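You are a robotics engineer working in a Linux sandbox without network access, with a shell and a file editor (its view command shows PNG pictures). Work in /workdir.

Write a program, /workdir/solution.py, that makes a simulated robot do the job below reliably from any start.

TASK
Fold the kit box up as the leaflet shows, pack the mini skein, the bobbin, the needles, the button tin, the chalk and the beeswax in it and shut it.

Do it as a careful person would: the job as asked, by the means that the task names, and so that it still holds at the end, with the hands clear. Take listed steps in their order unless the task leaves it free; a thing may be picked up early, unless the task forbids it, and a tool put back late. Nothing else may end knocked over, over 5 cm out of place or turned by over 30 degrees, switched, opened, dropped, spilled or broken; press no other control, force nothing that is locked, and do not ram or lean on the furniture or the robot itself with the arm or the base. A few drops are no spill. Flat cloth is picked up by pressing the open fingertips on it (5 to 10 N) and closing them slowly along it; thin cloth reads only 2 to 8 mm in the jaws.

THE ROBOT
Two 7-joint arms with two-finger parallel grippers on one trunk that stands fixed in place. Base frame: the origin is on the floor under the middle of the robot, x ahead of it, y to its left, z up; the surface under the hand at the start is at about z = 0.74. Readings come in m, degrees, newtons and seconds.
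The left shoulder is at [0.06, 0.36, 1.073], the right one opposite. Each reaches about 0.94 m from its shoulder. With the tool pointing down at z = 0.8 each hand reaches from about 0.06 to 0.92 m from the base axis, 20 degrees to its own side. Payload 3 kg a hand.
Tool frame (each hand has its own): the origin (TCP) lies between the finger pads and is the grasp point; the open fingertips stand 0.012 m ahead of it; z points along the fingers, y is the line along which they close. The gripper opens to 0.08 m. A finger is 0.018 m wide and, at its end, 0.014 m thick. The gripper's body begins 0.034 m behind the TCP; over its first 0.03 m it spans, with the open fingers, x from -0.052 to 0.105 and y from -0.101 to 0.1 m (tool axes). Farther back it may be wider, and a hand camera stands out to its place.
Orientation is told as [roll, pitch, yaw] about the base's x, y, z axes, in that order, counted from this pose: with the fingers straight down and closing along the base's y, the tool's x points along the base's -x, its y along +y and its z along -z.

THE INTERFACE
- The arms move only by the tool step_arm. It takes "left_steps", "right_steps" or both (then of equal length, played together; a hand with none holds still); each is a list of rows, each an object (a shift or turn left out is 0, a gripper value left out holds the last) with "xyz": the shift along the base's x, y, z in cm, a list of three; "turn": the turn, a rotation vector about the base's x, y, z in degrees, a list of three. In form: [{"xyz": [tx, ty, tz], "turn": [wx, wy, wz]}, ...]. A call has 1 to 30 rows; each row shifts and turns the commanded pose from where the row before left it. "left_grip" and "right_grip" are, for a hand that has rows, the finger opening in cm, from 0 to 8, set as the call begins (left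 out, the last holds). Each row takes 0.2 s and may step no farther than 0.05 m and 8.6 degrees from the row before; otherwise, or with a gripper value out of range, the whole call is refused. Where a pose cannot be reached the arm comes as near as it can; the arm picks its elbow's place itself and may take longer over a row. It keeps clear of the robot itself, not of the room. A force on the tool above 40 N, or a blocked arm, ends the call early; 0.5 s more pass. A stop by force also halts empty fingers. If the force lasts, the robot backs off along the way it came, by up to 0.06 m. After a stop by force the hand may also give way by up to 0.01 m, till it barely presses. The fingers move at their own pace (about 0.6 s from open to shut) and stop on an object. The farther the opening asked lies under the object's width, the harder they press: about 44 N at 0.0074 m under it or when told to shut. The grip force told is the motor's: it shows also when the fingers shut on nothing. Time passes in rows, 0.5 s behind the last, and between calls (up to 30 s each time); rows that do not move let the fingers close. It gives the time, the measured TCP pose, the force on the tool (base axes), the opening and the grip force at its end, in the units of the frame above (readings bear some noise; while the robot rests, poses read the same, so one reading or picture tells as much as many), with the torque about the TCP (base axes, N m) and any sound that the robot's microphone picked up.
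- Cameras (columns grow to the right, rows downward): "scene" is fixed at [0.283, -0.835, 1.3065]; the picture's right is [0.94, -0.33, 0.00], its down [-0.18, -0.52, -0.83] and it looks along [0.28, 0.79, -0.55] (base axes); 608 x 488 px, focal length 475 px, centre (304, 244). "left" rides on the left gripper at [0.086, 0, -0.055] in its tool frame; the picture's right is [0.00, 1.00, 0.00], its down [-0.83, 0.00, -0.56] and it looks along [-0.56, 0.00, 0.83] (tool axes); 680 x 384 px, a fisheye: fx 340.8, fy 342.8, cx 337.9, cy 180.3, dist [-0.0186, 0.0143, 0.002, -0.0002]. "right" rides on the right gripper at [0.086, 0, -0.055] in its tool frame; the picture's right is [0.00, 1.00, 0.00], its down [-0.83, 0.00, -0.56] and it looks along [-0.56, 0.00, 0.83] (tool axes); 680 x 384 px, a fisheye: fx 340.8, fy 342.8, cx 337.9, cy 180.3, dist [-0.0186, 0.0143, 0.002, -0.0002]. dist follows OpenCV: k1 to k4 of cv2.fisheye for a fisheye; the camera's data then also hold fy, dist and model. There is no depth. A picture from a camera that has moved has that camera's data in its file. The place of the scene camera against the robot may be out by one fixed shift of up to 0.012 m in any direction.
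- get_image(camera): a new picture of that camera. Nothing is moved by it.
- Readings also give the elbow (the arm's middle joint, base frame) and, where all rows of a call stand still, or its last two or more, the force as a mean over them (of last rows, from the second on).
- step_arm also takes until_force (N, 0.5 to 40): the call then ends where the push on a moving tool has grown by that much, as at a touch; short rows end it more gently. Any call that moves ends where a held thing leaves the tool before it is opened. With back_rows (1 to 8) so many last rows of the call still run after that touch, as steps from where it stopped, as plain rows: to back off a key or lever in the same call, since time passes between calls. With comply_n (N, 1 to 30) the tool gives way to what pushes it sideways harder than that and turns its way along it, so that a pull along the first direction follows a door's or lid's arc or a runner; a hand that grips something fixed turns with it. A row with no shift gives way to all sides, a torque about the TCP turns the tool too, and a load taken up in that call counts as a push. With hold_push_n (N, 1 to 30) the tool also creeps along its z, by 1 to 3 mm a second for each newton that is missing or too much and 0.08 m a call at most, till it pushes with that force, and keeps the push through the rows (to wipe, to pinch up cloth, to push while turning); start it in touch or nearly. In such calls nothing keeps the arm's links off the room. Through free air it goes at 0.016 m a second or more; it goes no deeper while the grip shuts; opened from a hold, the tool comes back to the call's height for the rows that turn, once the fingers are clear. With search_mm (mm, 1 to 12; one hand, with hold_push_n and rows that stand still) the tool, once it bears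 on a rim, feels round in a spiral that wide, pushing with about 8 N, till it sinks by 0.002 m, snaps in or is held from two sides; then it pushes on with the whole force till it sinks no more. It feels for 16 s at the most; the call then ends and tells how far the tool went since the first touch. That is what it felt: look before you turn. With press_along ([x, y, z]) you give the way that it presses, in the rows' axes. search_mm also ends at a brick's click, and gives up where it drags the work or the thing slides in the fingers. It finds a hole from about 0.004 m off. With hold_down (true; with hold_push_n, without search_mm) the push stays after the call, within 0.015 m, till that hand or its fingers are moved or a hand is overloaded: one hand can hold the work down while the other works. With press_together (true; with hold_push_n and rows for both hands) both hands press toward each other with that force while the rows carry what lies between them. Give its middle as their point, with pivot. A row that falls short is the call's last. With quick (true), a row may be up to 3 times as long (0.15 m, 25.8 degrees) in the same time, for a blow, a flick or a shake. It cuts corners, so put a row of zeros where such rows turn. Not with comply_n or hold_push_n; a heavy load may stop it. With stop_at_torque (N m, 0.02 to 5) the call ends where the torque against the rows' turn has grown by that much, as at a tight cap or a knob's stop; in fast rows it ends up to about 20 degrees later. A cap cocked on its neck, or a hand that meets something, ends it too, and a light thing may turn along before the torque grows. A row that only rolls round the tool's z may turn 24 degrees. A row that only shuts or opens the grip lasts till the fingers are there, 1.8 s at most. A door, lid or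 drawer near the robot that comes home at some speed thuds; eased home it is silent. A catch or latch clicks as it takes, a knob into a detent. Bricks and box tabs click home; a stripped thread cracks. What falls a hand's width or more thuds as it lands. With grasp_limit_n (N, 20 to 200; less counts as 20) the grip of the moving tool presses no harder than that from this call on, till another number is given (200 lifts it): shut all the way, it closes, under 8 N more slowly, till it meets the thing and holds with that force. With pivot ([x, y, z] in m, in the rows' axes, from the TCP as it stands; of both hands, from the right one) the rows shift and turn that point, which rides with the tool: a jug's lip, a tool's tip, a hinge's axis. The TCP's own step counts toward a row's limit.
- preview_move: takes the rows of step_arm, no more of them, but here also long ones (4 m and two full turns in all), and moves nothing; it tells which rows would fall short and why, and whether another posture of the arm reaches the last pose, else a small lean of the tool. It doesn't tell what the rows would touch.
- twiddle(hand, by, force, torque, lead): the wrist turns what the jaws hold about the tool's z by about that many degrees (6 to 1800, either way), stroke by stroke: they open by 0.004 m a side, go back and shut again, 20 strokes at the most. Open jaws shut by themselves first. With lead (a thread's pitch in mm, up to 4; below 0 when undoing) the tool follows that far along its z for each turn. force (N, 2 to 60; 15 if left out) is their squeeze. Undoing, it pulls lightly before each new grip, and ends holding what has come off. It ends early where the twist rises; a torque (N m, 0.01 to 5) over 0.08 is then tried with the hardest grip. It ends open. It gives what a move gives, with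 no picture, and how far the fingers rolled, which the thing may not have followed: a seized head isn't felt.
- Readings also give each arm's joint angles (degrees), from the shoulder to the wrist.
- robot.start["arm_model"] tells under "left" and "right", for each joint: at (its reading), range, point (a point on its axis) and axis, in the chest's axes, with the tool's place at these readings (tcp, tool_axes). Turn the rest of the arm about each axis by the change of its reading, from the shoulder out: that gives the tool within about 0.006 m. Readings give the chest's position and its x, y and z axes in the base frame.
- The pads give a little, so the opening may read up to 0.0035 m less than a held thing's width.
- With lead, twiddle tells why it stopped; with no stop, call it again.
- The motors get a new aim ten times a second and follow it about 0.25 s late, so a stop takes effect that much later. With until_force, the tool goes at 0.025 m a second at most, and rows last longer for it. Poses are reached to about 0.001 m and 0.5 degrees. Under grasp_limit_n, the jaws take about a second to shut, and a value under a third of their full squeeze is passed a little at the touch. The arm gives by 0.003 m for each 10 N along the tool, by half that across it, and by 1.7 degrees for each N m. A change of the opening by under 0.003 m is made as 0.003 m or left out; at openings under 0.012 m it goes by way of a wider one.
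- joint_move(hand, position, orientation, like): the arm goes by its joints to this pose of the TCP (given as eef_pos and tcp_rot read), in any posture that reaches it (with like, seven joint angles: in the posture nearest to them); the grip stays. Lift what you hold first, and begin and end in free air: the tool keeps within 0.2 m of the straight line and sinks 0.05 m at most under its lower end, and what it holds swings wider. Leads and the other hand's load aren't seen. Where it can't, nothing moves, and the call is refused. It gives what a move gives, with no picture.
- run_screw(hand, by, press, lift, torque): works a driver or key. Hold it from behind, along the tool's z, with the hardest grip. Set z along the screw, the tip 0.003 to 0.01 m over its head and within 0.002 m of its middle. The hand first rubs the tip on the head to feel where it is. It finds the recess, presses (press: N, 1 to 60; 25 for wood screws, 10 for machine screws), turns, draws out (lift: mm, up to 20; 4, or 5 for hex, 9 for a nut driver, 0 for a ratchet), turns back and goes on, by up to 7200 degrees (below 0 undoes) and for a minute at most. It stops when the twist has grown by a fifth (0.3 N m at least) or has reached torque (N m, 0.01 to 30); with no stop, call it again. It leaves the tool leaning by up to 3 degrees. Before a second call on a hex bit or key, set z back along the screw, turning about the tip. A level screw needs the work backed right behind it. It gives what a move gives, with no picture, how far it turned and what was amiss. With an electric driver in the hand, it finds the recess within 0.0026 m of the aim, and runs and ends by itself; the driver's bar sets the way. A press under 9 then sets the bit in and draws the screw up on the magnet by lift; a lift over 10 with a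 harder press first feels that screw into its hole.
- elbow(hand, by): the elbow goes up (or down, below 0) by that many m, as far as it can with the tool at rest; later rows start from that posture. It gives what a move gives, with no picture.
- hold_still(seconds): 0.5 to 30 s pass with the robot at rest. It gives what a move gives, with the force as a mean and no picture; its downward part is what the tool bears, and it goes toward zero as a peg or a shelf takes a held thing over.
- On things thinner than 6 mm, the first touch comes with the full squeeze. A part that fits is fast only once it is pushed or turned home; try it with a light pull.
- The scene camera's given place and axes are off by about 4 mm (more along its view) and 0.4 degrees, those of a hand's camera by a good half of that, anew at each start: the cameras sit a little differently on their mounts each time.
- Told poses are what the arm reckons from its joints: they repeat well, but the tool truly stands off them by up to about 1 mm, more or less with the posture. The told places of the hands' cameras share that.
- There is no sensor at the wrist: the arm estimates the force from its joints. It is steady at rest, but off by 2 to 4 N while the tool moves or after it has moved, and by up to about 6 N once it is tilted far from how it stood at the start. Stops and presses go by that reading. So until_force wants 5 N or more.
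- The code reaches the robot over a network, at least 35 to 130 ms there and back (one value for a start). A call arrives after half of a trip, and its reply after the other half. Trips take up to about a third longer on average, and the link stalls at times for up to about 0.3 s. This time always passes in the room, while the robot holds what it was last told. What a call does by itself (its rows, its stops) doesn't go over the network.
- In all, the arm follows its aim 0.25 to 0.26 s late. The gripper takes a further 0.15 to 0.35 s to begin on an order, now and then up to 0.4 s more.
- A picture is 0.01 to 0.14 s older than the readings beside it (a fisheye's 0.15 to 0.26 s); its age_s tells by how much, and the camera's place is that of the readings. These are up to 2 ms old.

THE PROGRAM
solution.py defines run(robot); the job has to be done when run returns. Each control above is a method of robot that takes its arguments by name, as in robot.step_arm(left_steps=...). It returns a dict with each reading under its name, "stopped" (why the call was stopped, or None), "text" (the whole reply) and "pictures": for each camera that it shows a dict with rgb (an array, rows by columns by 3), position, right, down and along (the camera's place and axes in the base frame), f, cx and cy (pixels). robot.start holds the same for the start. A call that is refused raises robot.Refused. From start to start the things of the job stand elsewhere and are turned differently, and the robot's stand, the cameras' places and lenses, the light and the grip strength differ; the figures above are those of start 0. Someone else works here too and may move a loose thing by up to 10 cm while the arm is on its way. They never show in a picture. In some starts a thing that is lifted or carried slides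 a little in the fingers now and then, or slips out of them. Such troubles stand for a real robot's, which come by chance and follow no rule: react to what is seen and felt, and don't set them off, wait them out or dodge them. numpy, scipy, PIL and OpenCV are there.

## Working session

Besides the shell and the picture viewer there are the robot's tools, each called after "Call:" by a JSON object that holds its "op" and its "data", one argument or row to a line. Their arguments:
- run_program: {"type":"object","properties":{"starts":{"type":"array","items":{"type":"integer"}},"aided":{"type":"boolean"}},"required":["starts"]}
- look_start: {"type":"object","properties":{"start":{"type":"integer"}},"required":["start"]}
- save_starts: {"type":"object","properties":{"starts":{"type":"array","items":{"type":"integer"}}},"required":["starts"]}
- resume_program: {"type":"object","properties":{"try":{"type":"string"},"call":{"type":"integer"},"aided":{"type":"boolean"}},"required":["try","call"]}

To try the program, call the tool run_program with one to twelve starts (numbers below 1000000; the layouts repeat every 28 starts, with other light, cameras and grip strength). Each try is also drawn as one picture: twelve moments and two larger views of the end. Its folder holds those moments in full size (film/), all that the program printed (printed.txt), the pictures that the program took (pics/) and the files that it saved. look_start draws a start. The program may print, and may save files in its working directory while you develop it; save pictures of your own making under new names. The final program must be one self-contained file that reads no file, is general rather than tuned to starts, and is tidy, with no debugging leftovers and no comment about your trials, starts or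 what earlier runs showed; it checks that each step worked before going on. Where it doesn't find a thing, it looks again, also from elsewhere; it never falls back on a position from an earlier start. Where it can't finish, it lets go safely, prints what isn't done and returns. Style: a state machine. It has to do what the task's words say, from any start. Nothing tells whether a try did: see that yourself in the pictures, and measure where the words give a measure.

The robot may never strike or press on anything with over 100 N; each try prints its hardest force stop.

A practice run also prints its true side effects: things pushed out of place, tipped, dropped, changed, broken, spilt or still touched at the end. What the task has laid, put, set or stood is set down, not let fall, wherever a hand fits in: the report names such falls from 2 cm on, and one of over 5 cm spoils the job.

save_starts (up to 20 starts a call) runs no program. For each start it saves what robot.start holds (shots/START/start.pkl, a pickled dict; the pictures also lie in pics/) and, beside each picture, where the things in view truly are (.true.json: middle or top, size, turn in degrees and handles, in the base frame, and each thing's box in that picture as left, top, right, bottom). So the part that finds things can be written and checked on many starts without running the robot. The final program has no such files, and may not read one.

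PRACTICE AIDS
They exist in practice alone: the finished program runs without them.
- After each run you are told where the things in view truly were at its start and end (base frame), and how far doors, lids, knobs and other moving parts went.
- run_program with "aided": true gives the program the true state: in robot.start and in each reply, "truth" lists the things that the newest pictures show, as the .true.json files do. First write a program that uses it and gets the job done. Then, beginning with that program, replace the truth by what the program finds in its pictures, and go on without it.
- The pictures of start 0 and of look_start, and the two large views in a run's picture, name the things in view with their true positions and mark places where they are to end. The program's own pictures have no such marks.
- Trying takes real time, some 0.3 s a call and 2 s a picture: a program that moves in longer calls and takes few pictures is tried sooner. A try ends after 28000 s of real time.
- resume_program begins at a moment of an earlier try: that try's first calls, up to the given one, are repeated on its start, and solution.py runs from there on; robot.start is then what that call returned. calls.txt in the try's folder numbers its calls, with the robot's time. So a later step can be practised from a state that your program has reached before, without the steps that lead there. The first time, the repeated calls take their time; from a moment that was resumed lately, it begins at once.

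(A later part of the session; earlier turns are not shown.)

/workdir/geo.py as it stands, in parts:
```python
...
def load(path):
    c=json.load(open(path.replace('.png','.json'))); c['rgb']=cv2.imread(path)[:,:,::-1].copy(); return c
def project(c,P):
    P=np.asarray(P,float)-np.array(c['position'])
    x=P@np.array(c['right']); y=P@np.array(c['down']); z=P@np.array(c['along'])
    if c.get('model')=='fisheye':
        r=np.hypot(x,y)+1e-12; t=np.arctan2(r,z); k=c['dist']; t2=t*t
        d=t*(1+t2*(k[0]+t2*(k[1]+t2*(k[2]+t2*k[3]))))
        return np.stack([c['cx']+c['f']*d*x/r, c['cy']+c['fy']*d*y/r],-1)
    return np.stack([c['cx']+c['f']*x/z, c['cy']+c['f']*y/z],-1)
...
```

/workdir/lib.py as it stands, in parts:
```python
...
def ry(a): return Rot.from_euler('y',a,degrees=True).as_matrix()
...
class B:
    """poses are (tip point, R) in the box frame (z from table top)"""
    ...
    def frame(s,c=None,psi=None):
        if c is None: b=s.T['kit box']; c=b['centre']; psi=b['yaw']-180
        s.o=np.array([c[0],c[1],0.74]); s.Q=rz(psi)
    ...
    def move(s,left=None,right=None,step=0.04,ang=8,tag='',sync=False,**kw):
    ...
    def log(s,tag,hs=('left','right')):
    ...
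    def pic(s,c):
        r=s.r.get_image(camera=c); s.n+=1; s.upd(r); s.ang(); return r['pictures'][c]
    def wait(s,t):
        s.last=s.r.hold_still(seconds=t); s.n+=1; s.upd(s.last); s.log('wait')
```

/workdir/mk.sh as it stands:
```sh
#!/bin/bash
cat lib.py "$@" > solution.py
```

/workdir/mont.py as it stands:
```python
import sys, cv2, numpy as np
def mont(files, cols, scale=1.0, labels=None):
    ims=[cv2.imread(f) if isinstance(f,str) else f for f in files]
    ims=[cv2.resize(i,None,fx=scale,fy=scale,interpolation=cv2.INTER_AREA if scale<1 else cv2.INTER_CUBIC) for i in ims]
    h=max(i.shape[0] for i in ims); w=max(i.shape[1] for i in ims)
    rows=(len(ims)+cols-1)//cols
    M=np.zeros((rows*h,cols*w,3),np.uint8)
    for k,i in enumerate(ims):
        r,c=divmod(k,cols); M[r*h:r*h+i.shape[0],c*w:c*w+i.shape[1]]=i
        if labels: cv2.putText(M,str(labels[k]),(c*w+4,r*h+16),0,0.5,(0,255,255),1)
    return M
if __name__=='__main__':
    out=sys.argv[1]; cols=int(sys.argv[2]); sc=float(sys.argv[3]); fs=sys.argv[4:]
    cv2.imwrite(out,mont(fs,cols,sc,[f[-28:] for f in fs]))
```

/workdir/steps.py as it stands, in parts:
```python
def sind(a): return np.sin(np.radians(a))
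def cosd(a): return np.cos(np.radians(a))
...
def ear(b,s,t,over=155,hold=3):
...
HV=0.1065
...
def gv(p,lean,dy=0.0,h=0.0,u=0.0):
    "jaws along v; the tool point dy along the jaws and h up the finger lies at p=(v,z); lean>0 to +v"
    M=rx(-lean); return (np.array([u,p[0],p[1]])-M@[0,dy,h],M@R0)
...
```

View /workdir/v/a.png

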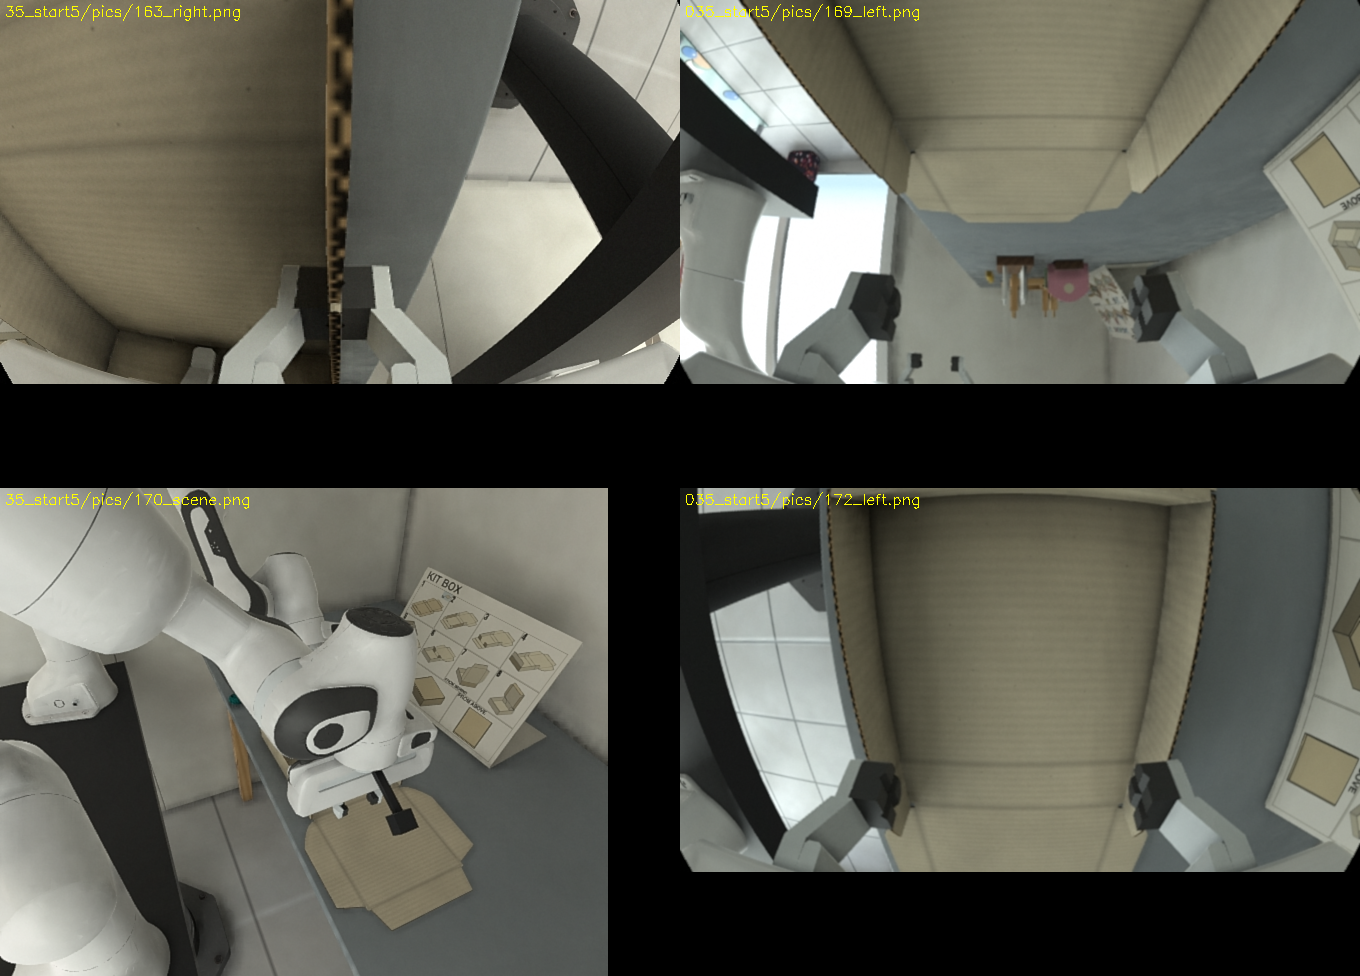

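```bash
cd /workdir
cat > e.py <<'EOF'
def main(robot):
    b=B(robot); b.frame([0.526,-0.061],2)
    ear(b,-1,-1); b.wait(1)
    ear(b,1,-1); b.wait(1)
    b.pic('scene')
EOF
./mk.sh steps.py e.py; tail -12 runs/035_start5/calls.txt; python3 - <<'EOF'
import json,glob
for f in sorted(glob.glob('/workdir/shots/*/pics/*.json'))[:3]: print(f)
EOF
ls runs/*/pics/*.png | wc -l; ls pics
```

```text
114 383.5 s step_arm
115 386.5 s step_arm
116 386.6 s get_image
117 388.1 s step_arm
118 389.3 s step_arm
119 391.5 s step_arm
120 397.2 s hold_still
121 400.2 s step_arm
122 400.4 s get_image
123 400.6 s get_image
124 402.4 s step_arm
125 402.6 s get_image
/workdir/shots/0/pics/000_left.json
/workdir/shots/0/pics/000_left.true.json
/workdir/shots/0/pics/000_right.json
86
```

Call:
{"op": "resume_program", "data": {
  "try": "035_start5",
  "call": 120,
  "aided": true
}}

```text
start 5: the program ran to its end; ended at 435 s after 15 calls; force stops 0; side effects: none; picture: runs/036_start5/film.png
truly, at the start (base frame, m): kit box middle [0.52, -0.049, 0.741], turned -178.0 degrees; mini skein middle [0.419, 0.186, 0.75], turned 85.0 degrees; kit box inside top [0.52, -0.051, 0.743], turned -178.0 degrees; bobbin middle [0.54, 0.451, 0.75], turned 163.0 degrees; needles middle [0.577, 0.351, 0.748], turned 84.0 degrees; button tin middle [0.641, 0.221, 0.749], turned 156.0 degrees; chalk middle [0.461, 0.264, 0.748], turned 158.0 degrees; beeswax middle [0.628, 0.452, 0.748], turned 153.0 degrees; kit box front wall middle [0.516, 0.084, 0.741], turned to -0.0 degrees (shut 90.0, open 0.0); kit box wall top middle [0.516, 0.114, 0.741], turned to -0.0 degrees (shut 90.0, open 0.0); kit box inner wall middle [0.515, 0.143, 0.741], turned to 0.0 degrees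 (shut 90.0, open 0.0); kit box left front ear middle [0.644, 0.087, 0.741], turned to -0.0 degrees (shut 90.0, open 0.0); kit box left side middle [0.648, -0.046, 0.741], turned to 0.0 degrees (shut 90.0, open 0.0); kit box right front ear middle [0.389, 0.08, 0.741], turned to -0.0 degrees (shut 90.0, open 0.0); kit box right side middle [0.392, -0.053, 0.741], turned to 0.0 degrees (shut 90.0, open 0.0); kit box back wall middle [0.524, -0.182, 0.741], turned to -0.0 degrees (shut 90.0, open 0.0)
truly, at the end (base frame, m): kit box middle [0.526, -0.061, 0.741], turned -178.0 degrees; mini skein middle [0.419, 0.186, 0.75], turned 85.0 degrees; kit box inside top [0.526, -0.062, 0.743], turned -178.0 degrees; bobbin middle [0.54, 0.451, 0.75], turned 163.0 degrees; needles middle [0.577, 0.351, 0.748], turned 84.0 degrees; button tin middle [0.641, 0.221, 0.749], turned 156.0 degrees; chalk middle [0.461, 0.264, 0.748], turned 158.0 degrees; beeswax middle [0.628, 0.452, 0.748], turned 153.0 degrees; kit box left back ear middle [0.602, -0.16, 0.768], turned to 90.7 degrees (shut 90.0, open 0.0); kit box left front ear middle [0.594, 0.046, 0.768], turned to 89.6 degrees (shut 90.0, open 0.0); kit box left side middle [0.627, -0.056, 0.768], turned to 89.6 degrees (shut 90.0, open 0.0); kit box wall top middle [0.521, 0.043, 0.795], turned to 80.0 degrees (shut 90.0, open 0.0); kit box back wall middle [0.531, -0.194, 0.742], turned to 0.0 degrees (shut 90.0, open 0.0); kit box inner wall middle [0.522, 0.039, 0.77], turned to 99.1 degrees (shut 90.0, open 0.0); kit box front wall middle [0.521, 0.046, 0.768], turned to 89.6 degrees (shut 90.0, open 0.0); kit box right back ear middle [0.458, -0.165, 0.768], turned to 92.3 degrees (shut 90.0, open 0.0)
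truly, parts that move: kit box front wall turns from 90 (shut) to 0 (open) degrees: -0 at the start, -0 to 90.5 on the way, 89.6 at the end; kit box wall top turns from 90 (shut) to 0 (open) degrees: -0 at the start, -0 to 80.6 on the way, 80 at the end; kit box inner wall turns from 90 (shut) to 0 (open) degrees: 0 at the start, 0 to 100.2 on the way, 99.1 at the end; kit box left front ear turns from 90 (shut) to 0 (open) degrees: -0 at the start, -0 to 90.6 on the way, 89.6 at the end; kit box left side turns from 90 (shut) to 0 (open) degrees: 0 at the start, 0 to 89.6 on the way, 89.6 at the end; kit box right front ear turns from 90 (shut) to 0 (open) degrees: -0 at the start, -0 to 90.3 on the way, 89.6 at the end; kit box right side turns from 90 (shut) to 0 (open) degrees: 0 at the start, 0 to 89.9 on the way, 89.9 at the end; kit box back wall turns from 90 (shut) to 0 (open) degrees: -0 at the start, -0.3 to -0 on the way, 0 at the end
#1 at L -105.7,64.2,30.5 F-0,-1,4 w40.3 R -141.0,-138.8,23.9 F-1,-1,1 || 0,0,2 y-178 t0 RS=90 LFE=90 RFE=90 RBE=-1 FW=90 WT=80 IW=99 RW=1
#2 pinch L -101.3,64.4,29.7 F-1.3,0.1,2.5 w2.8 || 0,0,2 y-178 t0 RS=90 LFE=90 RFE=90 RBE=-1 FW=90 WT=80 IW=99 RW=1
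#3 over R -69.0,-79.9,24.2 F-0.0,-1.9,1.1 || 0,1,2 y-178 t0 LS=89 RS=90 LFE=90 RFE=90 RBE=161 FW=90 WT=80 IW=99
#4 wait L -101.7,64.9,29.7 F-0.9,-1.0,1.6 w2.8 R -68.9,-79.8,24.4 F-0.3,-2.0,-0.0 || 0,1,2 y-178 t0 LS=89 RS=90 LFE=90 RFE=90 RBE=160 FW=90 WT=80 IW=99
#5  R -71.5,-130.5,99.3 F0,-1,-0 || 0,1,2 y-178 t0 RS=90 LFE=90 RFE=90 RBE=92 FW=90 WT=80 IW=99 RW=1
#6 free L -101.2,65.0,100.1 F-1,-1,0 w39.8 || 0,0,1 y-178 t0 RS=90 RFE=90 RBE=92 FW=90 WT=80 IW=99 RW=1
#7 wait L -101.5,64.7,99.9 F-2.0,-1.2,0.5 w39.8 R -71.1,-130.3,99.6 F-0.2,-1.9,-0.2 || 0,0,1 y-178 t0 RS=90 RFE=90 RBE=92 FW=90 WT=80 IW=99 RW=1
#8 at L 106.3,64.7,29.4 F0,-3,2 w39.8 R 141.2,-137.9,24.2 F0,-3,2 || 0,0,1 y-178 t0 LS=89 LFE=90 RFE=90 FW=90 WT=80 IW=99 LW=1
#9 pinch L 101.3,64.4,29.9 F-0.8,-2.8,2.4 w2.8 || 0,1,2 y-178 t0 LS=90 LFE=90 RFE=90 FW=90 WT=80 IW=99 LW=1
#10 over R 68.1,-80.0,24.3 F-1.0,-1.9,0.6 || 0,1,2 y-178 t0 LS=90 RS=90 LFE=90 RFE=90 LBE=158 RBE=92 FW=90 WT=80 IW=99
#11 wait L 101.4,64.6,29.8 F0.3,-1.8,2.1 w2.8 R 68.1,-80.2,24.3 F-1.1,-1.5,0.6 || 0,1,2 y-178 t0 LS=90 RS=90 LFE=90 RFE=90 LBE=157 RBE=92 FW=90 WT=80 IW=99
#12  R 70.1,-130.4,99.4 F0,-1,1 || 0,1,2 y-178 t0 LS=90 LFE=90 RFE=90 LBE=91 RBE=92 FW=90 WT=80 IW=99 LW=1
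#13 free L 101.5,64.6,99.8 F-1,-2,1 w39.8 || 0,0,1 y-178 t0 LS=90 LFE=90 LBE=91 RBE=92 FW=90 WT=80 IW=99 LW=1
#14 wait L 101.5,64.4,100.2 F-1.4,-1.6,0.8 w39.8 R 70.0,-130.1,99.6 F-0.1,-2.4,0.1 || 0,0,1 y-178 t0 LS=90 LFE=90 LBE=91 RBE=92 FW=90 WT=80 IW=99 LW=1
     || 0,0,1 y-178 t0 LS=90 LFE=90 LBE=91 RBE=92 FW=90 WT=80 IW=99
```

```bash
cd /workdir
tail -3 runs/036_start5/calls.txt; ls pics; ls runs/003_start17/pics; cat geo.py; cat shots/5/pics/000_scene.true.json | head -c 3000
```

```text
133 433.4 s step_arm
134 435.0 s hold_still
135 435.2 s get_image
000_left.json
000_left.png
000_right.json
000_right.png
000_scene.json
000_scene.png
002_right.json
002_right.png
004_right.json
004_right.png
006_right.json
006_right.png
009_right.json
009_right.png
011_right.json
011_right.png
013_right.json
013_right.png
016_right.json
016_right.png
017_scene.json
017_scene.png
import numpy as np, cv2, json
def load(path):
    c=json.load(open(path.replace('.png','.json'))); c['rgb']=cv2.imread(path)[:,:,::-1].copy(); return c
def project(c,P):
    P=np.asarray(P,float)-np.array(c['position'])
    x=P@np.array(c['right']); y=P@np.array(c['down']); z=P@np.array(c['along'])
    if c.get('model')=='fisheye':
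        r=np.hypot(x,y)+1e-12; t=np.arctan2(r,z); k=c['dist']; t2=t*t
        d=t*(1+t2*(k[0]+t2*(k[1]+t2*(k[2]+t2*k[3]))))
        return np.stack([c['cx']+c['f']*d*x/r, c['cy']+c['fy']*d*y/r],-1)
    return np.stack([c['cx']+c['f']*x/z, c['cy']+c['f']*y/z],-1)
def ortho(c,x0,x1,y0,y1,z,res):
    # rows: x decreasing downward ; cols: y decreasing rightward
    X,Y=np.meshgrid(np.arange(x1,x0,-res),np.arange(y1,y0,-res),indexing='ij')
    uv=project(c,np.stack([X,Y,np.full_like(X,z)],-1)).astype(np.float32)
    return cv2.remap(c['rgb'],uv[...,0],uv[...,1],cv2.INTER_CUBIC)
{"time_s": 0.0, "things": [{"name": "kit box", "centre": [0.52, -0.049, 0.741], "size": [0.203, 0.213, 0.003], "yaw": -178.0, "tilt": 0, "foot_top_z": [0.74, 0.743], "box": [258, 221, 380, 308]}, {"name": "mini skein", "centre": [0.419, 0.186, 0.75], "size": [0.035, 0.065, 0.02], "yaw": 85.0, "tilt": 0, "foot_top_z": [0.74, 0.76], "box": [229, 203, 256, 216]}, {"name": "kit box inside", "top": [0.52, -0.051, 0.743], "size": [0.176, 0.176], "yaw": -178.0}, {"name": "bobbin", "centre": [0.54, 0.451, 0.75], "size": [0.034, 0.034, 0.021], "yaw": 163.0, "tilt": 0, "foot_top_z": [0.74, 0.761], "box": [248, 144, 260, 156]}, {"name": "needles", "centre": [0.577, 0.351, 0.748], "size": [0.024, 0.08, 0.016], "yaw": 84.0, "tilt": 0, "foot_top_z": [0.74, 0.756], "box": [263, 158, 292, 171]}, {"name": "button tin", "centre": [0.641, 0.221, 0.749], "size": [0.046, 0.046, 0.018], "yaw": 156.0, "tilt": 0, "foot_top_z": [0.74, 0.758], "box": [308, 176, 325, 190]}, {"name": "chalk", "centre": [0.461, 0.264, 0.748], "size": [0.04, 0.052, 0.017], "yaw": 158.0, "tilt": 0, "foot_top_z": [0.74, 0.757], "box": [240, 182, 257, 198]}, {"name": "beeswax", "centre": [0.628, 0.452, 0.748], "size": [0.04, 0.035, 0.017], "yaw": 153.0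, "tilt": 0, "foot_top_z": [0.74, 0.757], "box": [275, 139, 288, 150]}, {"name": "kit box front wall", "centre": [0.516, 0.084, 0.741], "moves": "turns", "axis": [1.0, 0.03, 0.0], "pivot": [0.517, 0.057, 0.741], "now": -0.0, "shut_open": [90.0, 0.0], "box": [250, 209, 334, 244]}, {"name": "kit box wall top", "centre": [0.516, 0.114, 0.741], "moves": "turns", "axis": [1.0, 0.03, 0.0], "pivot": [0.516, 0.11, 0.741], "now": -0.0, "shut_open": [90.0, 0.0], "box": [251, 208, 323, 230]}, {"name": "kit box inner wall", "centre": [0.515, 0.143, 0.741], "handles": [[0.514, 0.161, 0.741]], "moves": "turns", "axis": [1.0, 0.03, 0.0], "pivot": [0.516, 0.117, 0.741], "now": 0.0, "shut_open": [90.0, 0.0], "box": [245, 198, 323, 229]}, {"name": "kit box left front ear", "centre": [0.644, 0.087, 0.741], "handles": [[0.633, 0.109, 0.741]], "moves": "turns", "axis": [1.0, 0.03, 0.0], "pivot": [0.646, 0.057, 0.741], "now": -0.0, "shut_open": [90.0, 0.0], "box": [326, 204, 353, 221]}, {"name": "kit box left side", "centre": [0.648, -0.046, 0.741], "moves": "turns", "axis": [0.03, -1.0, 0.0], "pivot": [0.621, -0.047, 0.741], "now": 0.0, "shut_open": [90.0, 0.0], "box": [335, 216, 400, 277]}, {"name": "kit box right front ear", "centre": [0.389, 0.08, 0.741], "handles": [[0.392, 0.103, 0.741]], "moves": "turns", "axis": [1.0, 0.03, 0.0], "pivot": [0.389, 0.051, 0.741], "now": -0.0, "shut_open": [90.0, 0.0], "box": [232, 230, 257, 251]}, {"name": "kit box right side", "centre": [0.392, -0.053, 0.741], "moves": "turns", "axis": [-0.03, 1.0, 0.0], "pivot": [0.419, -0.052, 0.741], "now": 0.0, "shut_open": [90.0, 0.0], "box": [237, 245, 294, 316]}, {"name": "kit box back wall", "centre": [0.524, -0.182, 0.741], "moves": "turns", "axis": [-1.0, -0.03, 0.0], "pivot": [0.523, -
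```

```bash
cd /workdir; python3 - <<'EOF'
import cv2
im=cv2.imread('runs/035_start5/film/11_403s.png') if False else None
import glob
fs=sorted(glob.glob('runs/003_start17/pics/*right.png')); print(fs)
EOF
python3 mont.py v/a.png 3 0.7 runs/003_start17/pics/*right.png
```

```text
['runs/003_start17/pics/000_right.png', 'runs/003_start17/pics/002_right.png', 'runs/003_start17/pics/004_right.png', 'runs/003_start17/pics/006_right.png', 'runs/003_start17/pics/009_right.png', 'runs/003_start17/pics/011_right.png', 'runs/003_start17/pics/013_right.png', 'runs/003_start17/pics/016_right.png']
```

View /workdir/v/a.png

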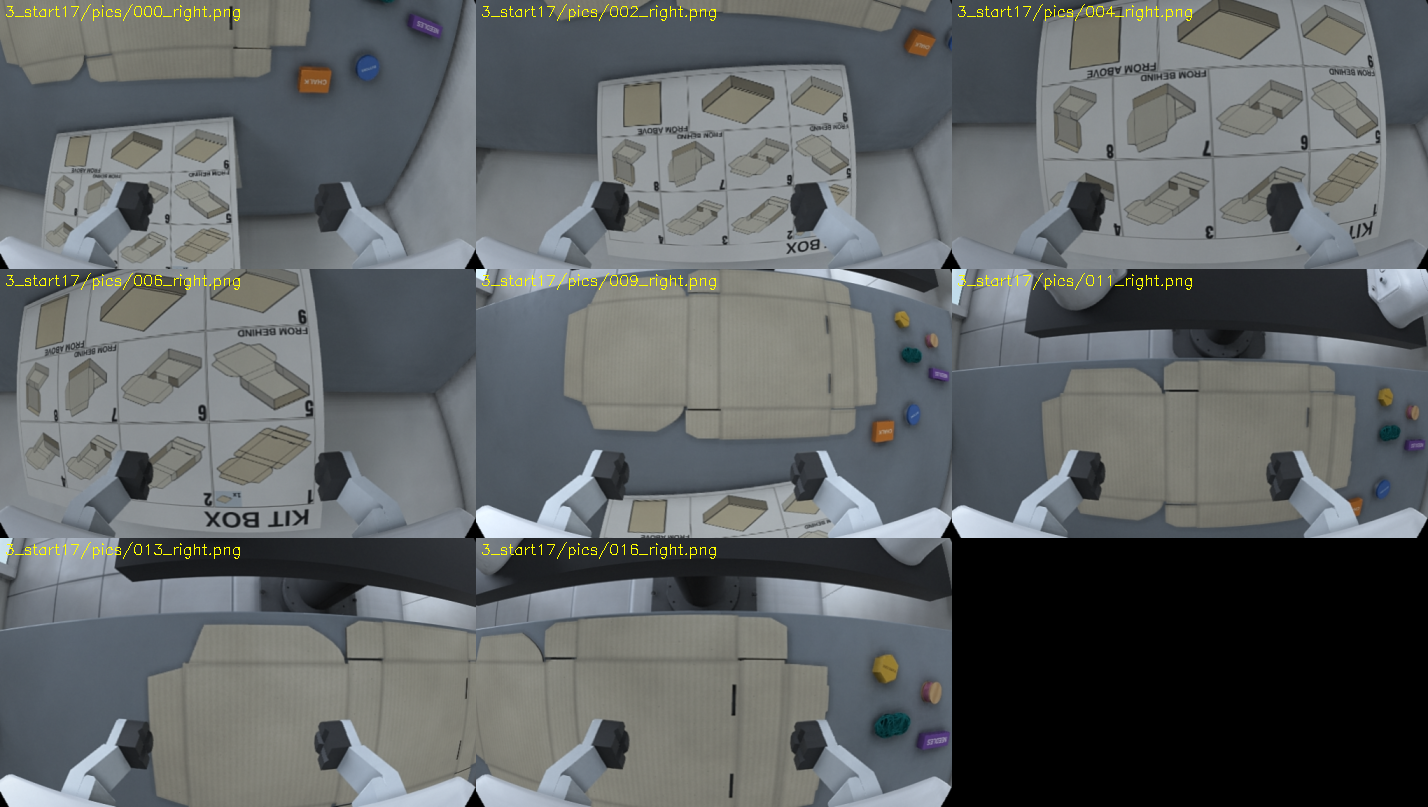

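```bash
cd /workdir; python3 - <<'EOF'
import cv2,json,numpy as np
from geo import *
im=cv2.imread('runs/003_start17/pics/004_right.png')[::-1,::-1]
a=cv2.resize(im[130:384,50:570],None,fx=2.4,fy=2.4,interpolation=cv2.INTER_CUBIC)
cv2.imwrite('v/a.png',a)
t=json.load(open('shots/17/pics/000_scene.true.json'))
b=[x for x in t['things'] if x['name']=='kit box'][0]; print(b)
c=load('runs/003_start17/pics/009_right.png')
psi=np.radians(b['yaw']-180); res=0.0005
U,V=np.meshgrid(np.arange(0.18,-0.18,-res),np.arange(0.25,-0.43,-res),indexing='ij')
X=b['centre'][0]+U*np.cos(psi)-V*np.sin(psi); Y=b['centre'][1]+U*np.sin(psi)+V*np.cos(psi)
uv=project(c,np.stack([X,Y,np.full_like(X,0.743)],-1)).astype(np.float32)
o=cv2.remap(c['rgb'],uv[...,0],uv[...,1],cv2.INTER_CUBIC)[:,:,::-1].copy()
o=cv2.convertScaleAbs(o,alpha=2.0,beta=-90)
for v in np.arange(-0.4,0.25,0.05):
    x=int((0.25-v)/res); cv2.line(o,(x,0),(x,12),(0,0,255)); cv2.putText(o,f'{v*1000:.0f}',(x-12,25),0,0.4,(0,0,255))
for u in np.arange(-0.15,0.16,0.05):
    y=int((0.18-u)/res); cv2.line(o,(0,y),(12,y),(0,0,255)); cv2.putText(o,f'{u*1000:.0f}',(14,y+4),0,0.4,(0,0,255))
cv2.imwrite('v/b.png',o)
EOF
```

```text
{'name': 'kit box', 'centre': [0.39, -0.028, 0.741], 'size': [0.203, 0.213, 0.003], 'yaw': 180.0, 'tilt': 0, 'foot_top_z': [0.74, 0.743], 'box': [165, 179, 322, 296]}
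```

View /workdir/v/a.png

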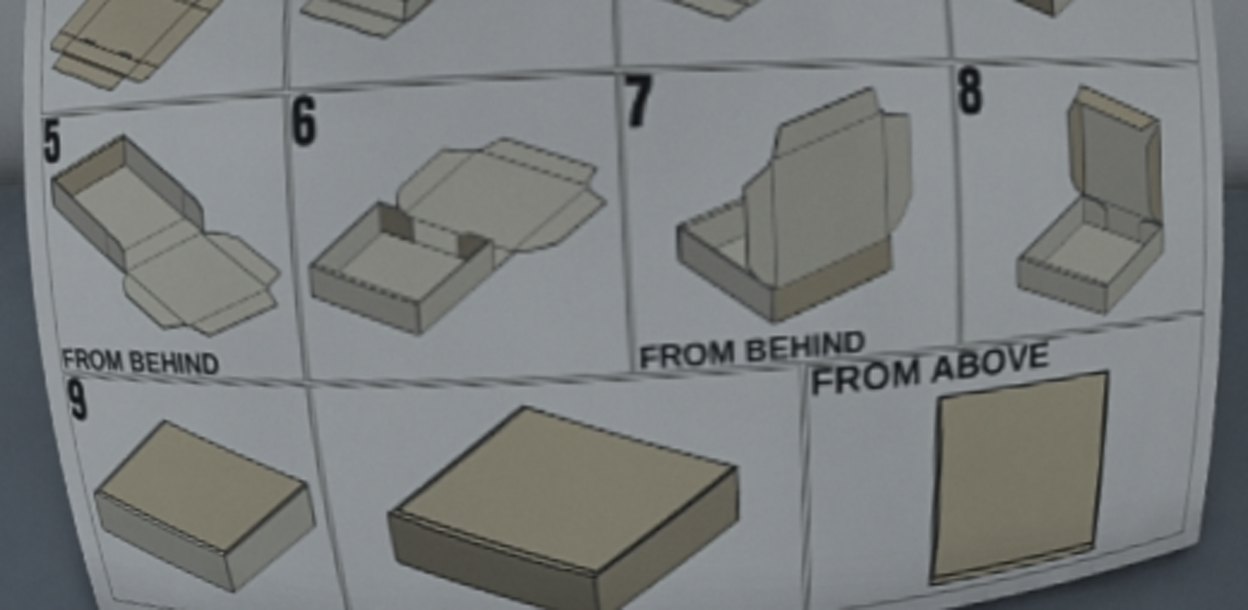

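View /workdir/v/b.png

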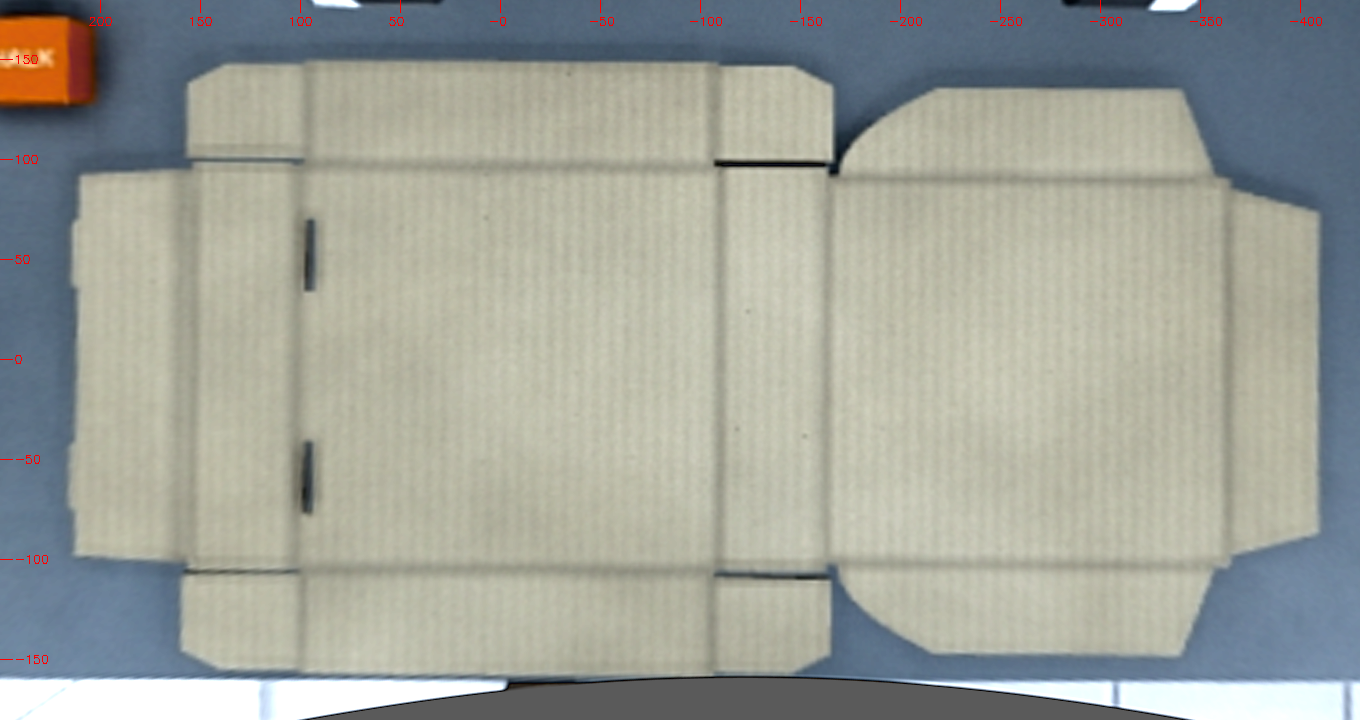

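```bash
cd /workdir
cat >> steps.py <<'EOF'
def holdfront(z=0.018,dv=0.0,l=8): return gv((0.103+dv,z),l)
def gvr(p,lean,dy=0.0,h=0.0,u=0.0):
    "mirror of gv about v=0 (p is given mirrored)"
    return gv((-p[0],p[1]),-lean,-dy,h,u)
def flap1(b,E=0.407,Wd=0.045):
    b.move(right=[gvr((E+0.017,0.1),3,0.04),gvr((E+0.017,0.008),3,0.04)],right_grip=8,tag='above')
    b.move(right=[gvr((E+0.017,-0.0005),3,0.04),gvr((E+0.004,-0.0005),3,0.04)],step=0.004)
    U=E-0.014
    b.move(right=[gvr((U,-0.0005),3,0.04)]*3,step=0.002,tag='squeeze'); b.log('',('left',))
    W=[]; r=Wd+0.002
    for A in (1.5,3,5,7,9,12,15,18,21,24,27,30,33,36,40,45,50,55,55):
        z=r*sind(A)-0.0005; v=U-r*(1-cosd(A))-0.0015*sind(A)+0.003*max(0,A-20)/35
        lean=np.degrees(np.arcsin((z-0.0035)/0.09))
        W.append(gvr((v,z-0.002*A/55),-min(lean,8),0.04))
    b.move(right=W[:10],tag='lift'); b.move(right=W[10:],tag='lift')
    b.move(right=[gvr((E-0.01,0.032),0,0.04),gvr((E+0.008,0.02),0,0.04),gvr((E+0.008,0.002),0,0.04)],step=0.01,tag='release')
def flap2(b,over=100,hold=0):
    H=0.362
    W=[gvr((H+0.045*cosd(A)-0.002,max(0.004,0.045*sind(A)-0.015)),0,0.04) for A in (20,30,40,50,60,70,80)]
    b.move(right=W,step=0.008,tag='up')
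    r=0.034
    W=[gvr((H+r*cosd(A)-0.0005*sind(A),0.0015+r*sind(A)-0.0005*cosd(A)),0,0.04) for A in np.linspace(90,over,5)]
    b.move(right=W+W[-1:]*2,step=0.008,tag='over')
    if hold: b.wait(hold)
    b.move(right=W[::-1]+[gvr((H+0.035,0.034),0,0.04),gvr((H+0.035,0.07),0,0.04)],step=0.02,tag='release')
EOF
cat > e.py <<'EOF'
def main(robot):
    b=B(robot); b.frame([0.526,-0.061],2)
    b.move(left=[holdfront(0.1),holdfront()],right=[gvr((0.3,0.12),0)],left_grip=4,tag='at')
    b.move(left=[holdfront()]*5,left_grip=0,tag='pinch')
    b.move(left=[holdfront(dv=0.09)]*2,step=0.015,tag='slide'); b.o=b.o+b.Q@[0,0.09,0]
    b.move(right=[(np.array([0,-0.2,0.25]),gvr((0,0),0)[1]@ry(-30))]); b.pic('right')
    flap1(b); flap2(b); b.wait(2); b.pic('scene')
EOF
./mk.sh steps.py e.py
```

```text
(no output)
```

Call:
{"op": "resume_program", "data": {
  "try": "036_start5",
  "call": 134,
  "aided": true
}}

```text
start 5: the program ran to its end; ended at 469 s after 16 calls; force stops 0; side effects: kit front is still touched; kit inner is still touched; picture: runs/037_start5/film.png
truly, at the start (base frame, m): kit box middle [0.52, -0.049, 0.741], turned -178.0 degrees; mini skein middle [0.419, 0.186, 0.75], turned 85.0 degrees; kit box inside top [0.52, -0.051, 0.743], turned -178.0 degrees; bobbin middle [0.54, 0.451, 0.75], turned 163.0 degrees; needles middle [0.577, 0.351, 0.748], turned 84.0 degrees; button tin middle [0.641, 0.221, 0.749], turned 156.0 degrees; chalk middle [0.461, 0.264, 0.748], turned 158.0 degrees; beeswax middle [0.628, 0.452, 0.748], turned 153.0 degrees; kit box front wall middle [0.516, 0.084, 0.741], turned to -0.0 degrees (shut 90.0, open 0.0); kit box wall top middle [0.516, 0.114, 0.741], turned to -0.0 degrees (shut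 90.0, open 0.0); kit box inner wall middle [0.515, 0.143, 0.741], turned to 0.0 degrees (shut 90.0, open 0.0); kit box left front ear middle [0.644, 0.087, 0.741], turned to -0.0 degrees (shut 90.0, open 0.0); kit box left side middle [0.648, -0.046, 0.741], turned to 0.0 degrees (shut 90.0, open 0.0); kit box right front ear middle [0.389, 0.08, 0.741], turned to -0.0 degrees (shut 90.0, open 0.0); kit box right side middle [0.392, -0.053, 0.741], turned to 0.0 degrees (shut 90.0, open 0.0); kit box back wall middle [0.524, -0.182, 0.741], turned to -0.0 degrees (shut 90.0, open 0.0)
truly, at the end (base frame, m): kit box middle [0.522, 0.028, 0.754], turned -178.0 degrees; mini skein middle [0.419, 0.186, 0.75], turned 85.0 degrees; kit box inside top [0.522, 0.026, 0.756], turned -178.0 degrees; needles middle [0.577, 0.351, 0.748], turned 84.0 degrees; button tin middle [0.641, 0.221, 0.749], turned 156.0 degrees; chalk middle [0.461, 0.264, 0.748], turned 158.0 degrees; beeswax middle [0.628, 0.452, 0.748], turned 153.0 degrees; kit box inner wall middle [0.518, 0.131, 0.771], turned to 104.7 degrees (shut 90.0, open 0.0); kit box front wall middle [0.518, 0.137, 0.768], turned to 89.8 degrees (shut 90.0, open 0.0); kit box wall top middle [0.518, 0.137, 0.795], turned to 75.6 degrees (shut 90.0, open 0.0); kit box lid flap middle [0.535, -0.356, 0.762], turned to 1.3 degrees (shut 90.0, open 0.0); kit box right front ear middle [0.446, 0.131, 0.768], turned to 89.6 degrees (shut 90.0, open 0.0); kit box lid middle [0.531, -0.232, 0.765], turned to -2.9 degrees (shut 90.0, open 0.0); kit box left side middle [0.623, 0.034, 0.781], turned to 89.6 degrees (shut 90.0, open 0.0); kit box right side middle [0.42, 0.028, 0.781], turned to 89.8 degrees (shut 90.0, open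 0.0); kit box left lid wing middle [0.649, -0.232, 0.765], turned to 0.8 degrees (shut 90.0, open 0.0)
truly, parts that move: kit box front wall turns from 90 (shut) to 0 (open) degrees: -0 at the start, -0 to 90.5 on the way, 89.8 at the end; kit box wall top turns from 90 (shut) to 0 (open) degrees: -0 at the start, -0 to 80.6 on the way, 75.6 at the end; kit box inner wall turns from 90 (shut) to 0 (open) degrees: 0 at the start, 0 to 104.7 on the way, 104.7 at the end; kit box left front ear turns from 90 (shut) to 0 (open) degrees: -0 at the start, -0 to 90.6 on the way, 89.6 at the end; kit box left side turns from 90 (shut) to 0 (open) degrees: 0 at the start, 0 to 89.6 on the way, 89.6 at the end; kit box right front ear turns from 90 (shut) to 0 (open) degrees: -0 at the start, -0 to 90.3 on the way, 89.6 at the end; kit box right side turns from 90 (shut) to 0 (open) degrees: 0 at the start, 0 to 89.9 on the way, 89.8 at the end; kit box back wall turns from 90 (shut) to 0 (open) degrees: -0 at the start, -0.3 to -0 on the way, 0 at the end
#1 at L -0.4,103.2,17.8 F-1,-2,4 w39.8 R 0.4,-300.5,120.5 F0,-1,0 || 0,0,1 y-178 t0 LS=90 RS=90 LFE=90 RFE=90 FW=90 WT=80 IW=99 RW=1
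#2 pinch L -0.4,103.4,18.1 F-0.3,-2.8,3.2 w9.2 || -1,-1,14 y-178 t7 LS=90 RS=90 LFE=90 RFE=90 FW=90 WT=79 IW=101 LID=-2 LW=1
#3 slide L -0.2,193.4,17.8 F0,-1,2 w9.2 || -1,89,14 y-178 t7 LS=90 RS=90 LFE=90 RFE=90 FW=90 WT=79 IW=101 LID=-2 LW=1
#4  R 0.0,-199.3,250.9 F-1,-2,-1 || -1,-1,14 y-178 t7 LS=90 RS=90 LFE=90 RFE=90 LBE=91 RBE=92 FW=90 WT=79 IW=101 LID=-2
     || -1,-1,14 y-178 t7 LS=90 RS=90 LFE=90 RFE=90 LBE=91 RBE=92 FW=90 WT=79 IW=101 LID=-2
#6 above R 0.4,-384.4,10.3 F-1,-2,1 w79.8 || -1,-1,14 y-178 t7 LS=90 RS=90 LFE=90 RFE=90 FW=90 WT=79 IW=101 LID=-5 LW=1
#7  R 1.7,-373.9,3.6 F-1,-7,6 w79.0 || -1,1,12 y-178 t5 LS=90 RS=90 LFE=90 RFE=90 FW=90 WT=78 IW=102 LID=-4 LW=1 FL=5
#8 squeeze R 1.5,-361.1,4.3 F-0.2,-18.1,6.2 w80.1 || -1,5,11 y-178 t5 LS=90 RS=90 LFE=90 RFE=90 FW=90 WT=78 IW=102 LID=-2 LW=1 FL=5
#8  L 0.3,109.0,18.0 F-1.2,10.9,5.1 w9.2 || -1,5,11 y-178 t5 LS=90 RS=90 LFE=90 RFE=90 FW=90 WT=78 IW=102 LID=-2 LW=1 FL=5
#9 lift R 1.2,-350.9,13.6 F-1,-6,5 w79.0 || -1,3,9 y-178 t4 LS=90 RS=90 LFE=90 RFE=90 FW=90 WT=77 IW=104 LW=1 FL=3
#10 lift R 1.3,-335.6,30.1 F-0,-2,1 w79.8 || -1,-1,13 y-178 t6 LS=90 LFE=90 RFE=90 FW=90 WT=77 IW=104 LID=-3 LW=1 RW=1 FL=1
#11 release R 0.8,-374.6,5.0 F-1,-0,7 w79.8 || -1,-1,11 y-178 t5 LS=90 RS=90 LFE=90 RFE=90 FW=90 WT=76 IW=105 LID=-1 LW=1 FL=4
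#12 up R 1.6,-328.0,29.1 F-1,-2,1 w79.8 || -1,-1,13 y-178 t6 LS=90 LFE=90 RFE=90 FW=90 WT=76 IW=105 LID=-3 LW=1 RW=1 FL=1
#13 over R 0.8,-315.8,35.6 F0.6,-1.8,-0.2 w79.8 || -1,-1,14 y-178 t7 LS=90 LFE=90 RFE=90 FW=90 WT=76 IW=105 LID=-3 LW=1 RW=1 FL=1
#14 release R 0.8,-356.9,69.6 F-0,-1,0 w79.8 || -1,-1,14 y-178 t7 LS=90 RS=90 LFE=90 RFE=90 FW=90 WT=76 IW=105 LID=-3 LW=1 FL=1
#15 wait L -0.3,103.5,18.2 F-0.2,-1.8,1.6 w9.0 R 0.8,-356.9,69.7 F-0.2,-1.0,0.4 w79.8 || -1,-1,14 y-178 t7 LS=90 RS=90 LFE=90 RFE=90 FW=90 WT=76 IW=105 LID=-3 LW=1 FL=1
     || -1,-1,14 y-178 t7 LS=90 RS=90 LFE=90 RFE=90 FW=90 WT=76 IW=105 LID=-3 FL=1
```

```bash
cd /workdir; sed -i 's/def holdfront(z=0.018,dv=0.0,l=8)/def holdfront(z=0.018,dv=0.0,l=0)/' steps.py
sed -i "s/left_grip=0,tag='pinch')/left_grip=0,grasp_limit_n=20,tag='pinch')/" e.py; ./mk.sh steps.py e.py
```

```text
(no output)
```

Call:
{"op": "resume_program", "data": {
  "try": "036_start5",
  "call": 134,
  "aided": true
}}

```text
start 5: the program ran to its end; ended at 470 s after 16 calls; force stops 0; side effects: kit front is still touched; kit inner is still touched; picture: runs/038_start5/film.png
truly, at the start (base frame, m): kit box middle [0.52, -0.049, 0.741], turned -178.0 degrees; mini skein middle [0.419, 0.186, 0.75], turned 85.0 degrees; kit box inside top [0.52, -0.051, 0.743], turned -178.0 degrees; bobbin middle [0.54, 0.451, 0.75], turned 163.0 degrees; needles middle [0.577, 0.351, 0.748], turned 84.0 degrees; button tin middle [0.641, 0.221, 0.749], turned 156.0 degrees; chalk middle [0.461, 0.264, 0.748], turned 158.0 degrees; beeswax middle [0.628, 0.452, 0.748], turned 153.0 degrees; kit box front wall middle [0.516, 0.084, 0.741], turned to -0.0 degrees (shut 90.0, open 0.0); kit box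 wall top middle [0.516, 0.114, 0.741], turned to -0.0 degrees (shut 90.0, open 0.0); kit box inner wall middle [0.515, 0.143, 0.741], turned to 0.0 degrees (shut 90.0, open 0.0); kit box left front ear middle [0.644, 0.087, 0.741], turned to -0.0 degrees (shut 90.0, open 0.0); kit box left side middle [0.648, -0.046, 0.741], turned to 0.0 degrees (shut 90.0, open 0.0); kit box right front ear middle [0.389, 0.08, 0.741], turned to -0.0 degrees (shut 90.0, open 0.0); kit box right side middle [0.392, -0.053, 0.741], turned to 0.0 degrees (shut 90.0, open 0.0); kit box back wall middle [0.524, -0.182, 0.741], turned to -0.0 degrees (shut 90.0, open 0.0)
truly, at the end (base frame, m): kit box middle [0.522, 0.028, 0.742], turned -178.0 degrees; mini skein middle [0.419, 0.186, 0.75], turned 85.0 degrees; kit box inside top [0.522, 0.026, 0.743], turned -178.0 degrees; chalk middle [0.461, 0.264, 0.748], turned 158.0 degrees; kit box inner wall middle [0.519, 0.128, 0.77], turned to 103.3 degrees (shut 90.0, open 0.0); kit box front wall middle [0.518, 0.135, 0.768], turned to 89.7 degrees (shut 90.0, open 0.0); kit box wall top middle [0.518, 0.131, 0.795], turned to 77.0 degrees (shut 90.0, open 0.0); kit box lid flap middle [0.535, -0.348, 0.759], turned to 51.0 degrees (shut 90.0, open 0.0); kit box lid middle [0.531, -0.233, 0.742], turned to -0.0 degrees (shut 90.0, open 0.0); kit box left side middle [0.624, 0.031, 0.768], turned to 89.6 degrees (shut 90.0, open 0.0); kit box right side middle [0.421, 0.024, 0.768], turned to 89.8 degrees (shut 90.0, open 0.0); kit box left lid wing middle [0.649, -0.233, 0.742], turned to 0.8 degrees (shut 90.0, open 0.0); kit box right lid wing middle [0.413, -0.241, 0.742], turned to 0.9 degrees (shut 90.0, open 0.0); kit box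 right back ear middle [0.453, -0.077, 0.768], turned to 92.2 degrees (shut 90.0, open 0.0); kit box left back ear middle [0.598, -0.072, 0.768], turned to 90.5 degrees (shut 90.0, open 0.0); kit box back wall middle [0.527, -0.105, 0.742], turned to 0.0 degrees (shut 90.0, open 0.0)
truly, parts that move: kit box front wall turns from 90 (shut) to 0 (open) degrees: -0 at the start, -0 to 90.5 on the way, 89.7 at the end; kit box wall top turns from 90 (shut) to 0 (open) degrees: -0 at the start, -0 to 80 on the way, 77 at the end; kit box inner wall turns from 90 (shut) to 0 (open) degrees: 0 at the start, 0 to 103.3 on the way, 103.3 at the end; kit box left front ear turns from 90 (shut) to 0 (open) degrees: -0 at the start, -0 to 89.6 on the way, 89.6 at the end; kit box left side turns from 90 (shut) to 0 (open) degrees: 0 at the start, 0 to 89.6 on the way, 89.6 at the end; kit box right front ear turns from 90 (shut) to 0 (open) degrees: -0 at the start, -0 to -0 on the way, -0 at the end; kit box right side turns from 90 (shut) to 0 (open) degrees: 0 at the start, 0 to 89.9 on the way, 89.8 at the end; kit box back wall turns from 90 (shut) to 0 (open) degrees: -0 at the start, -0 to -0 on the way, 0 at the end
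#1 at L -0.5,101.6,18.3 F-0,-2,3 w39.8 R 0.6,-300.4,120.4 F-0,-2,2 || 0,0,1 y-178 t0 LS=90 RS=90 LFE=90 FW=90 WT=80 IW=99
#2 pinch L -0.4,102.5,17.9 F-0.2,-2.6,2.9 w9.2 || -1,-1,2 y-178 t0 LS=90 RS=90 LFE=90 FW=90 WT=79 IW=101
#3 slide L -0.7,192.7,18.2 F1,-3,2 w9.2 || -1,89,2 y-178 t0 LS=90 RS=90 LFE=90 FW=90 WT=79 IW=101
#4  R 1.2,-200.6,251.5 F-1,-3,1 || -1,-1,2 y-178 t0 LS=90 RS=90 LFE=90 LBE=91 RBE=92 FW=90 WT=79 IW=101
     || -1,-1,2 y-178 t0 LS=90 RS=90 LBE=91 RBE=92 FW=90 WT=79 IW=101
#6 above R 0.2,-384.6,10.3 F-1,-2,-0 w79.8 || -1,-1,2 y-178 t0 LS=90 RS=90 FW=90 WT=79 IW=102 LW=1
#7  R 1.0,-372.3,2.4 F-1,-4,3 w80.1 || -1,-1,2 y-178 t0 LS=90 RS=90 FW=90 WT=79 IW=102 LW=1
#8 squeeze R 0.1,-360.8,2.4 F0.4,-19.2,0.3 w80.1 || -1,6,1 y-178 t0 LS=90 RS=90 FW=90 WT=78 IW=102 LW=1
#8  L -0.0,109.2,18.0 F-0.0,14.4,5.0 w9.2 || -1,6,1 y-178 t0 LS=90 RS=90 FW=90 WT=78 IW=102 LW=1
#9 lift R 0.3,-357.1,12.5 F0,-18,2 w80.1 || -1,7,1 y-178 t0 LS=90 RS=90 FW=90 WT=78 IW=103 LW=1 FL=23
#10 lift R 1.1,-339.2,34.1 F-2,-12,10 w80.1 || -1,6,1 y-178 t0 LS=90 RS=90 FW=90 WT=78 IW=103 LW=1 FL=61
#11 release R 0.7,-374.7,3.2 F-2,-2,3 w79.8 || -1,-1,1 y-178 t0 LS=90 RS=90 FW=90 WT=77 IW=103 LW=1 FL=28
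#12 up R 0.8,-328.8,30.4 F0,-5,1 w80.1 || -1,0,2 y-178 t0 LS=90 FW=90 WT=77 IW=103 LW=1 RW=1 FL=83
#13 over R 1.6,-317.2,35.8 F-1.1,-6.2,1.6 w80.1 || -1,1,1 y-178 t0 LS=90 FW=90 WT=77 IW=103 LID=2 LW=1 RW=1 FL=100
#14 release R 0.8,-357.3,70.8 F0,-2,0 w79.8 || -1,-1,2 y-178 t0 LS=90 RS=90 FW=90 WT=77 IW=103 LW=1 FL=51
#15 wait L -0.2,102.4,18.1 F-1.0,-1.0,1.6 w9.2 R 1.0,-357.1,70.7 F-0.2,-1.8,0.0 w79.8 || -1,-1,2 y-178 t0 LS=90 RS=90 FW=90 WT=77 IW=103 LW=1 FL=51
     || -1,-1,2 y-178 t0 LS=90 RS=90 LBE=90 RBE=92 FW=90 WT=77 IW=103 LW=1 RW=1 FL=51
```

```bash
cd /workdir; tail -3 runs/038_start5/calls.txt
cat >> steps.py <<'EOF'
def lidH(a,phi): return np.array([-HV,0.0015])+0.0525*np.array([-cosd(a),sind(a)])+0.203*np.array([-cosd(a+phi),sind(a+phi)])
def flapgrip(a,phi,lean=0,d=0.025):
    return gv(lidH(a,phi)+d*np.array([sind(lean),cosd(lean)]),lean)
EOF
cat > e.py <<'EOF'
def main(robot):
    b=B(robot); b.frame([0.5225,0.028],2)
    p,R=flapgrip(0,0)
    b.move(right=[(p+[0,-0.01,0.05],R),(p+[0,-0.01,0],R)],right_grip=8,step=0.02)
    b.move(right=[(p,R)]*6,right_grip=0,tag='pinch')
    for a0,a1 in((0,20),(20,50),(50,90)):
        b.move(right=[flapgrip(a,8*min(1,a/10)) for a in np.linspace(a0,a1,8)[1:]]+[flapgrip(a1,8)]*2,step=0.02,tag=f'a{a1}')
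    b.pic('scene'); b.wait(3)
    b.move(right=[flapgrip(a,0) for a in np.linspace(85,0,16)]+[flapgrip(0,0)]*2,step=0.02,tag='down')
    b.wait(3)
    b.move(right=[(p,R)]*4,right_grip=8,tag='open')
    b.move(right=[(p+[0,-0.01,0.2],R)],step=0.02,tag='up'); b.wait(5); b.pic('scene')
EOF
./mk.sh steps.py e.py
```

```text
148 467.3 s step_arm
149 469.9 s hold_still
150 470.1 s get_image
```

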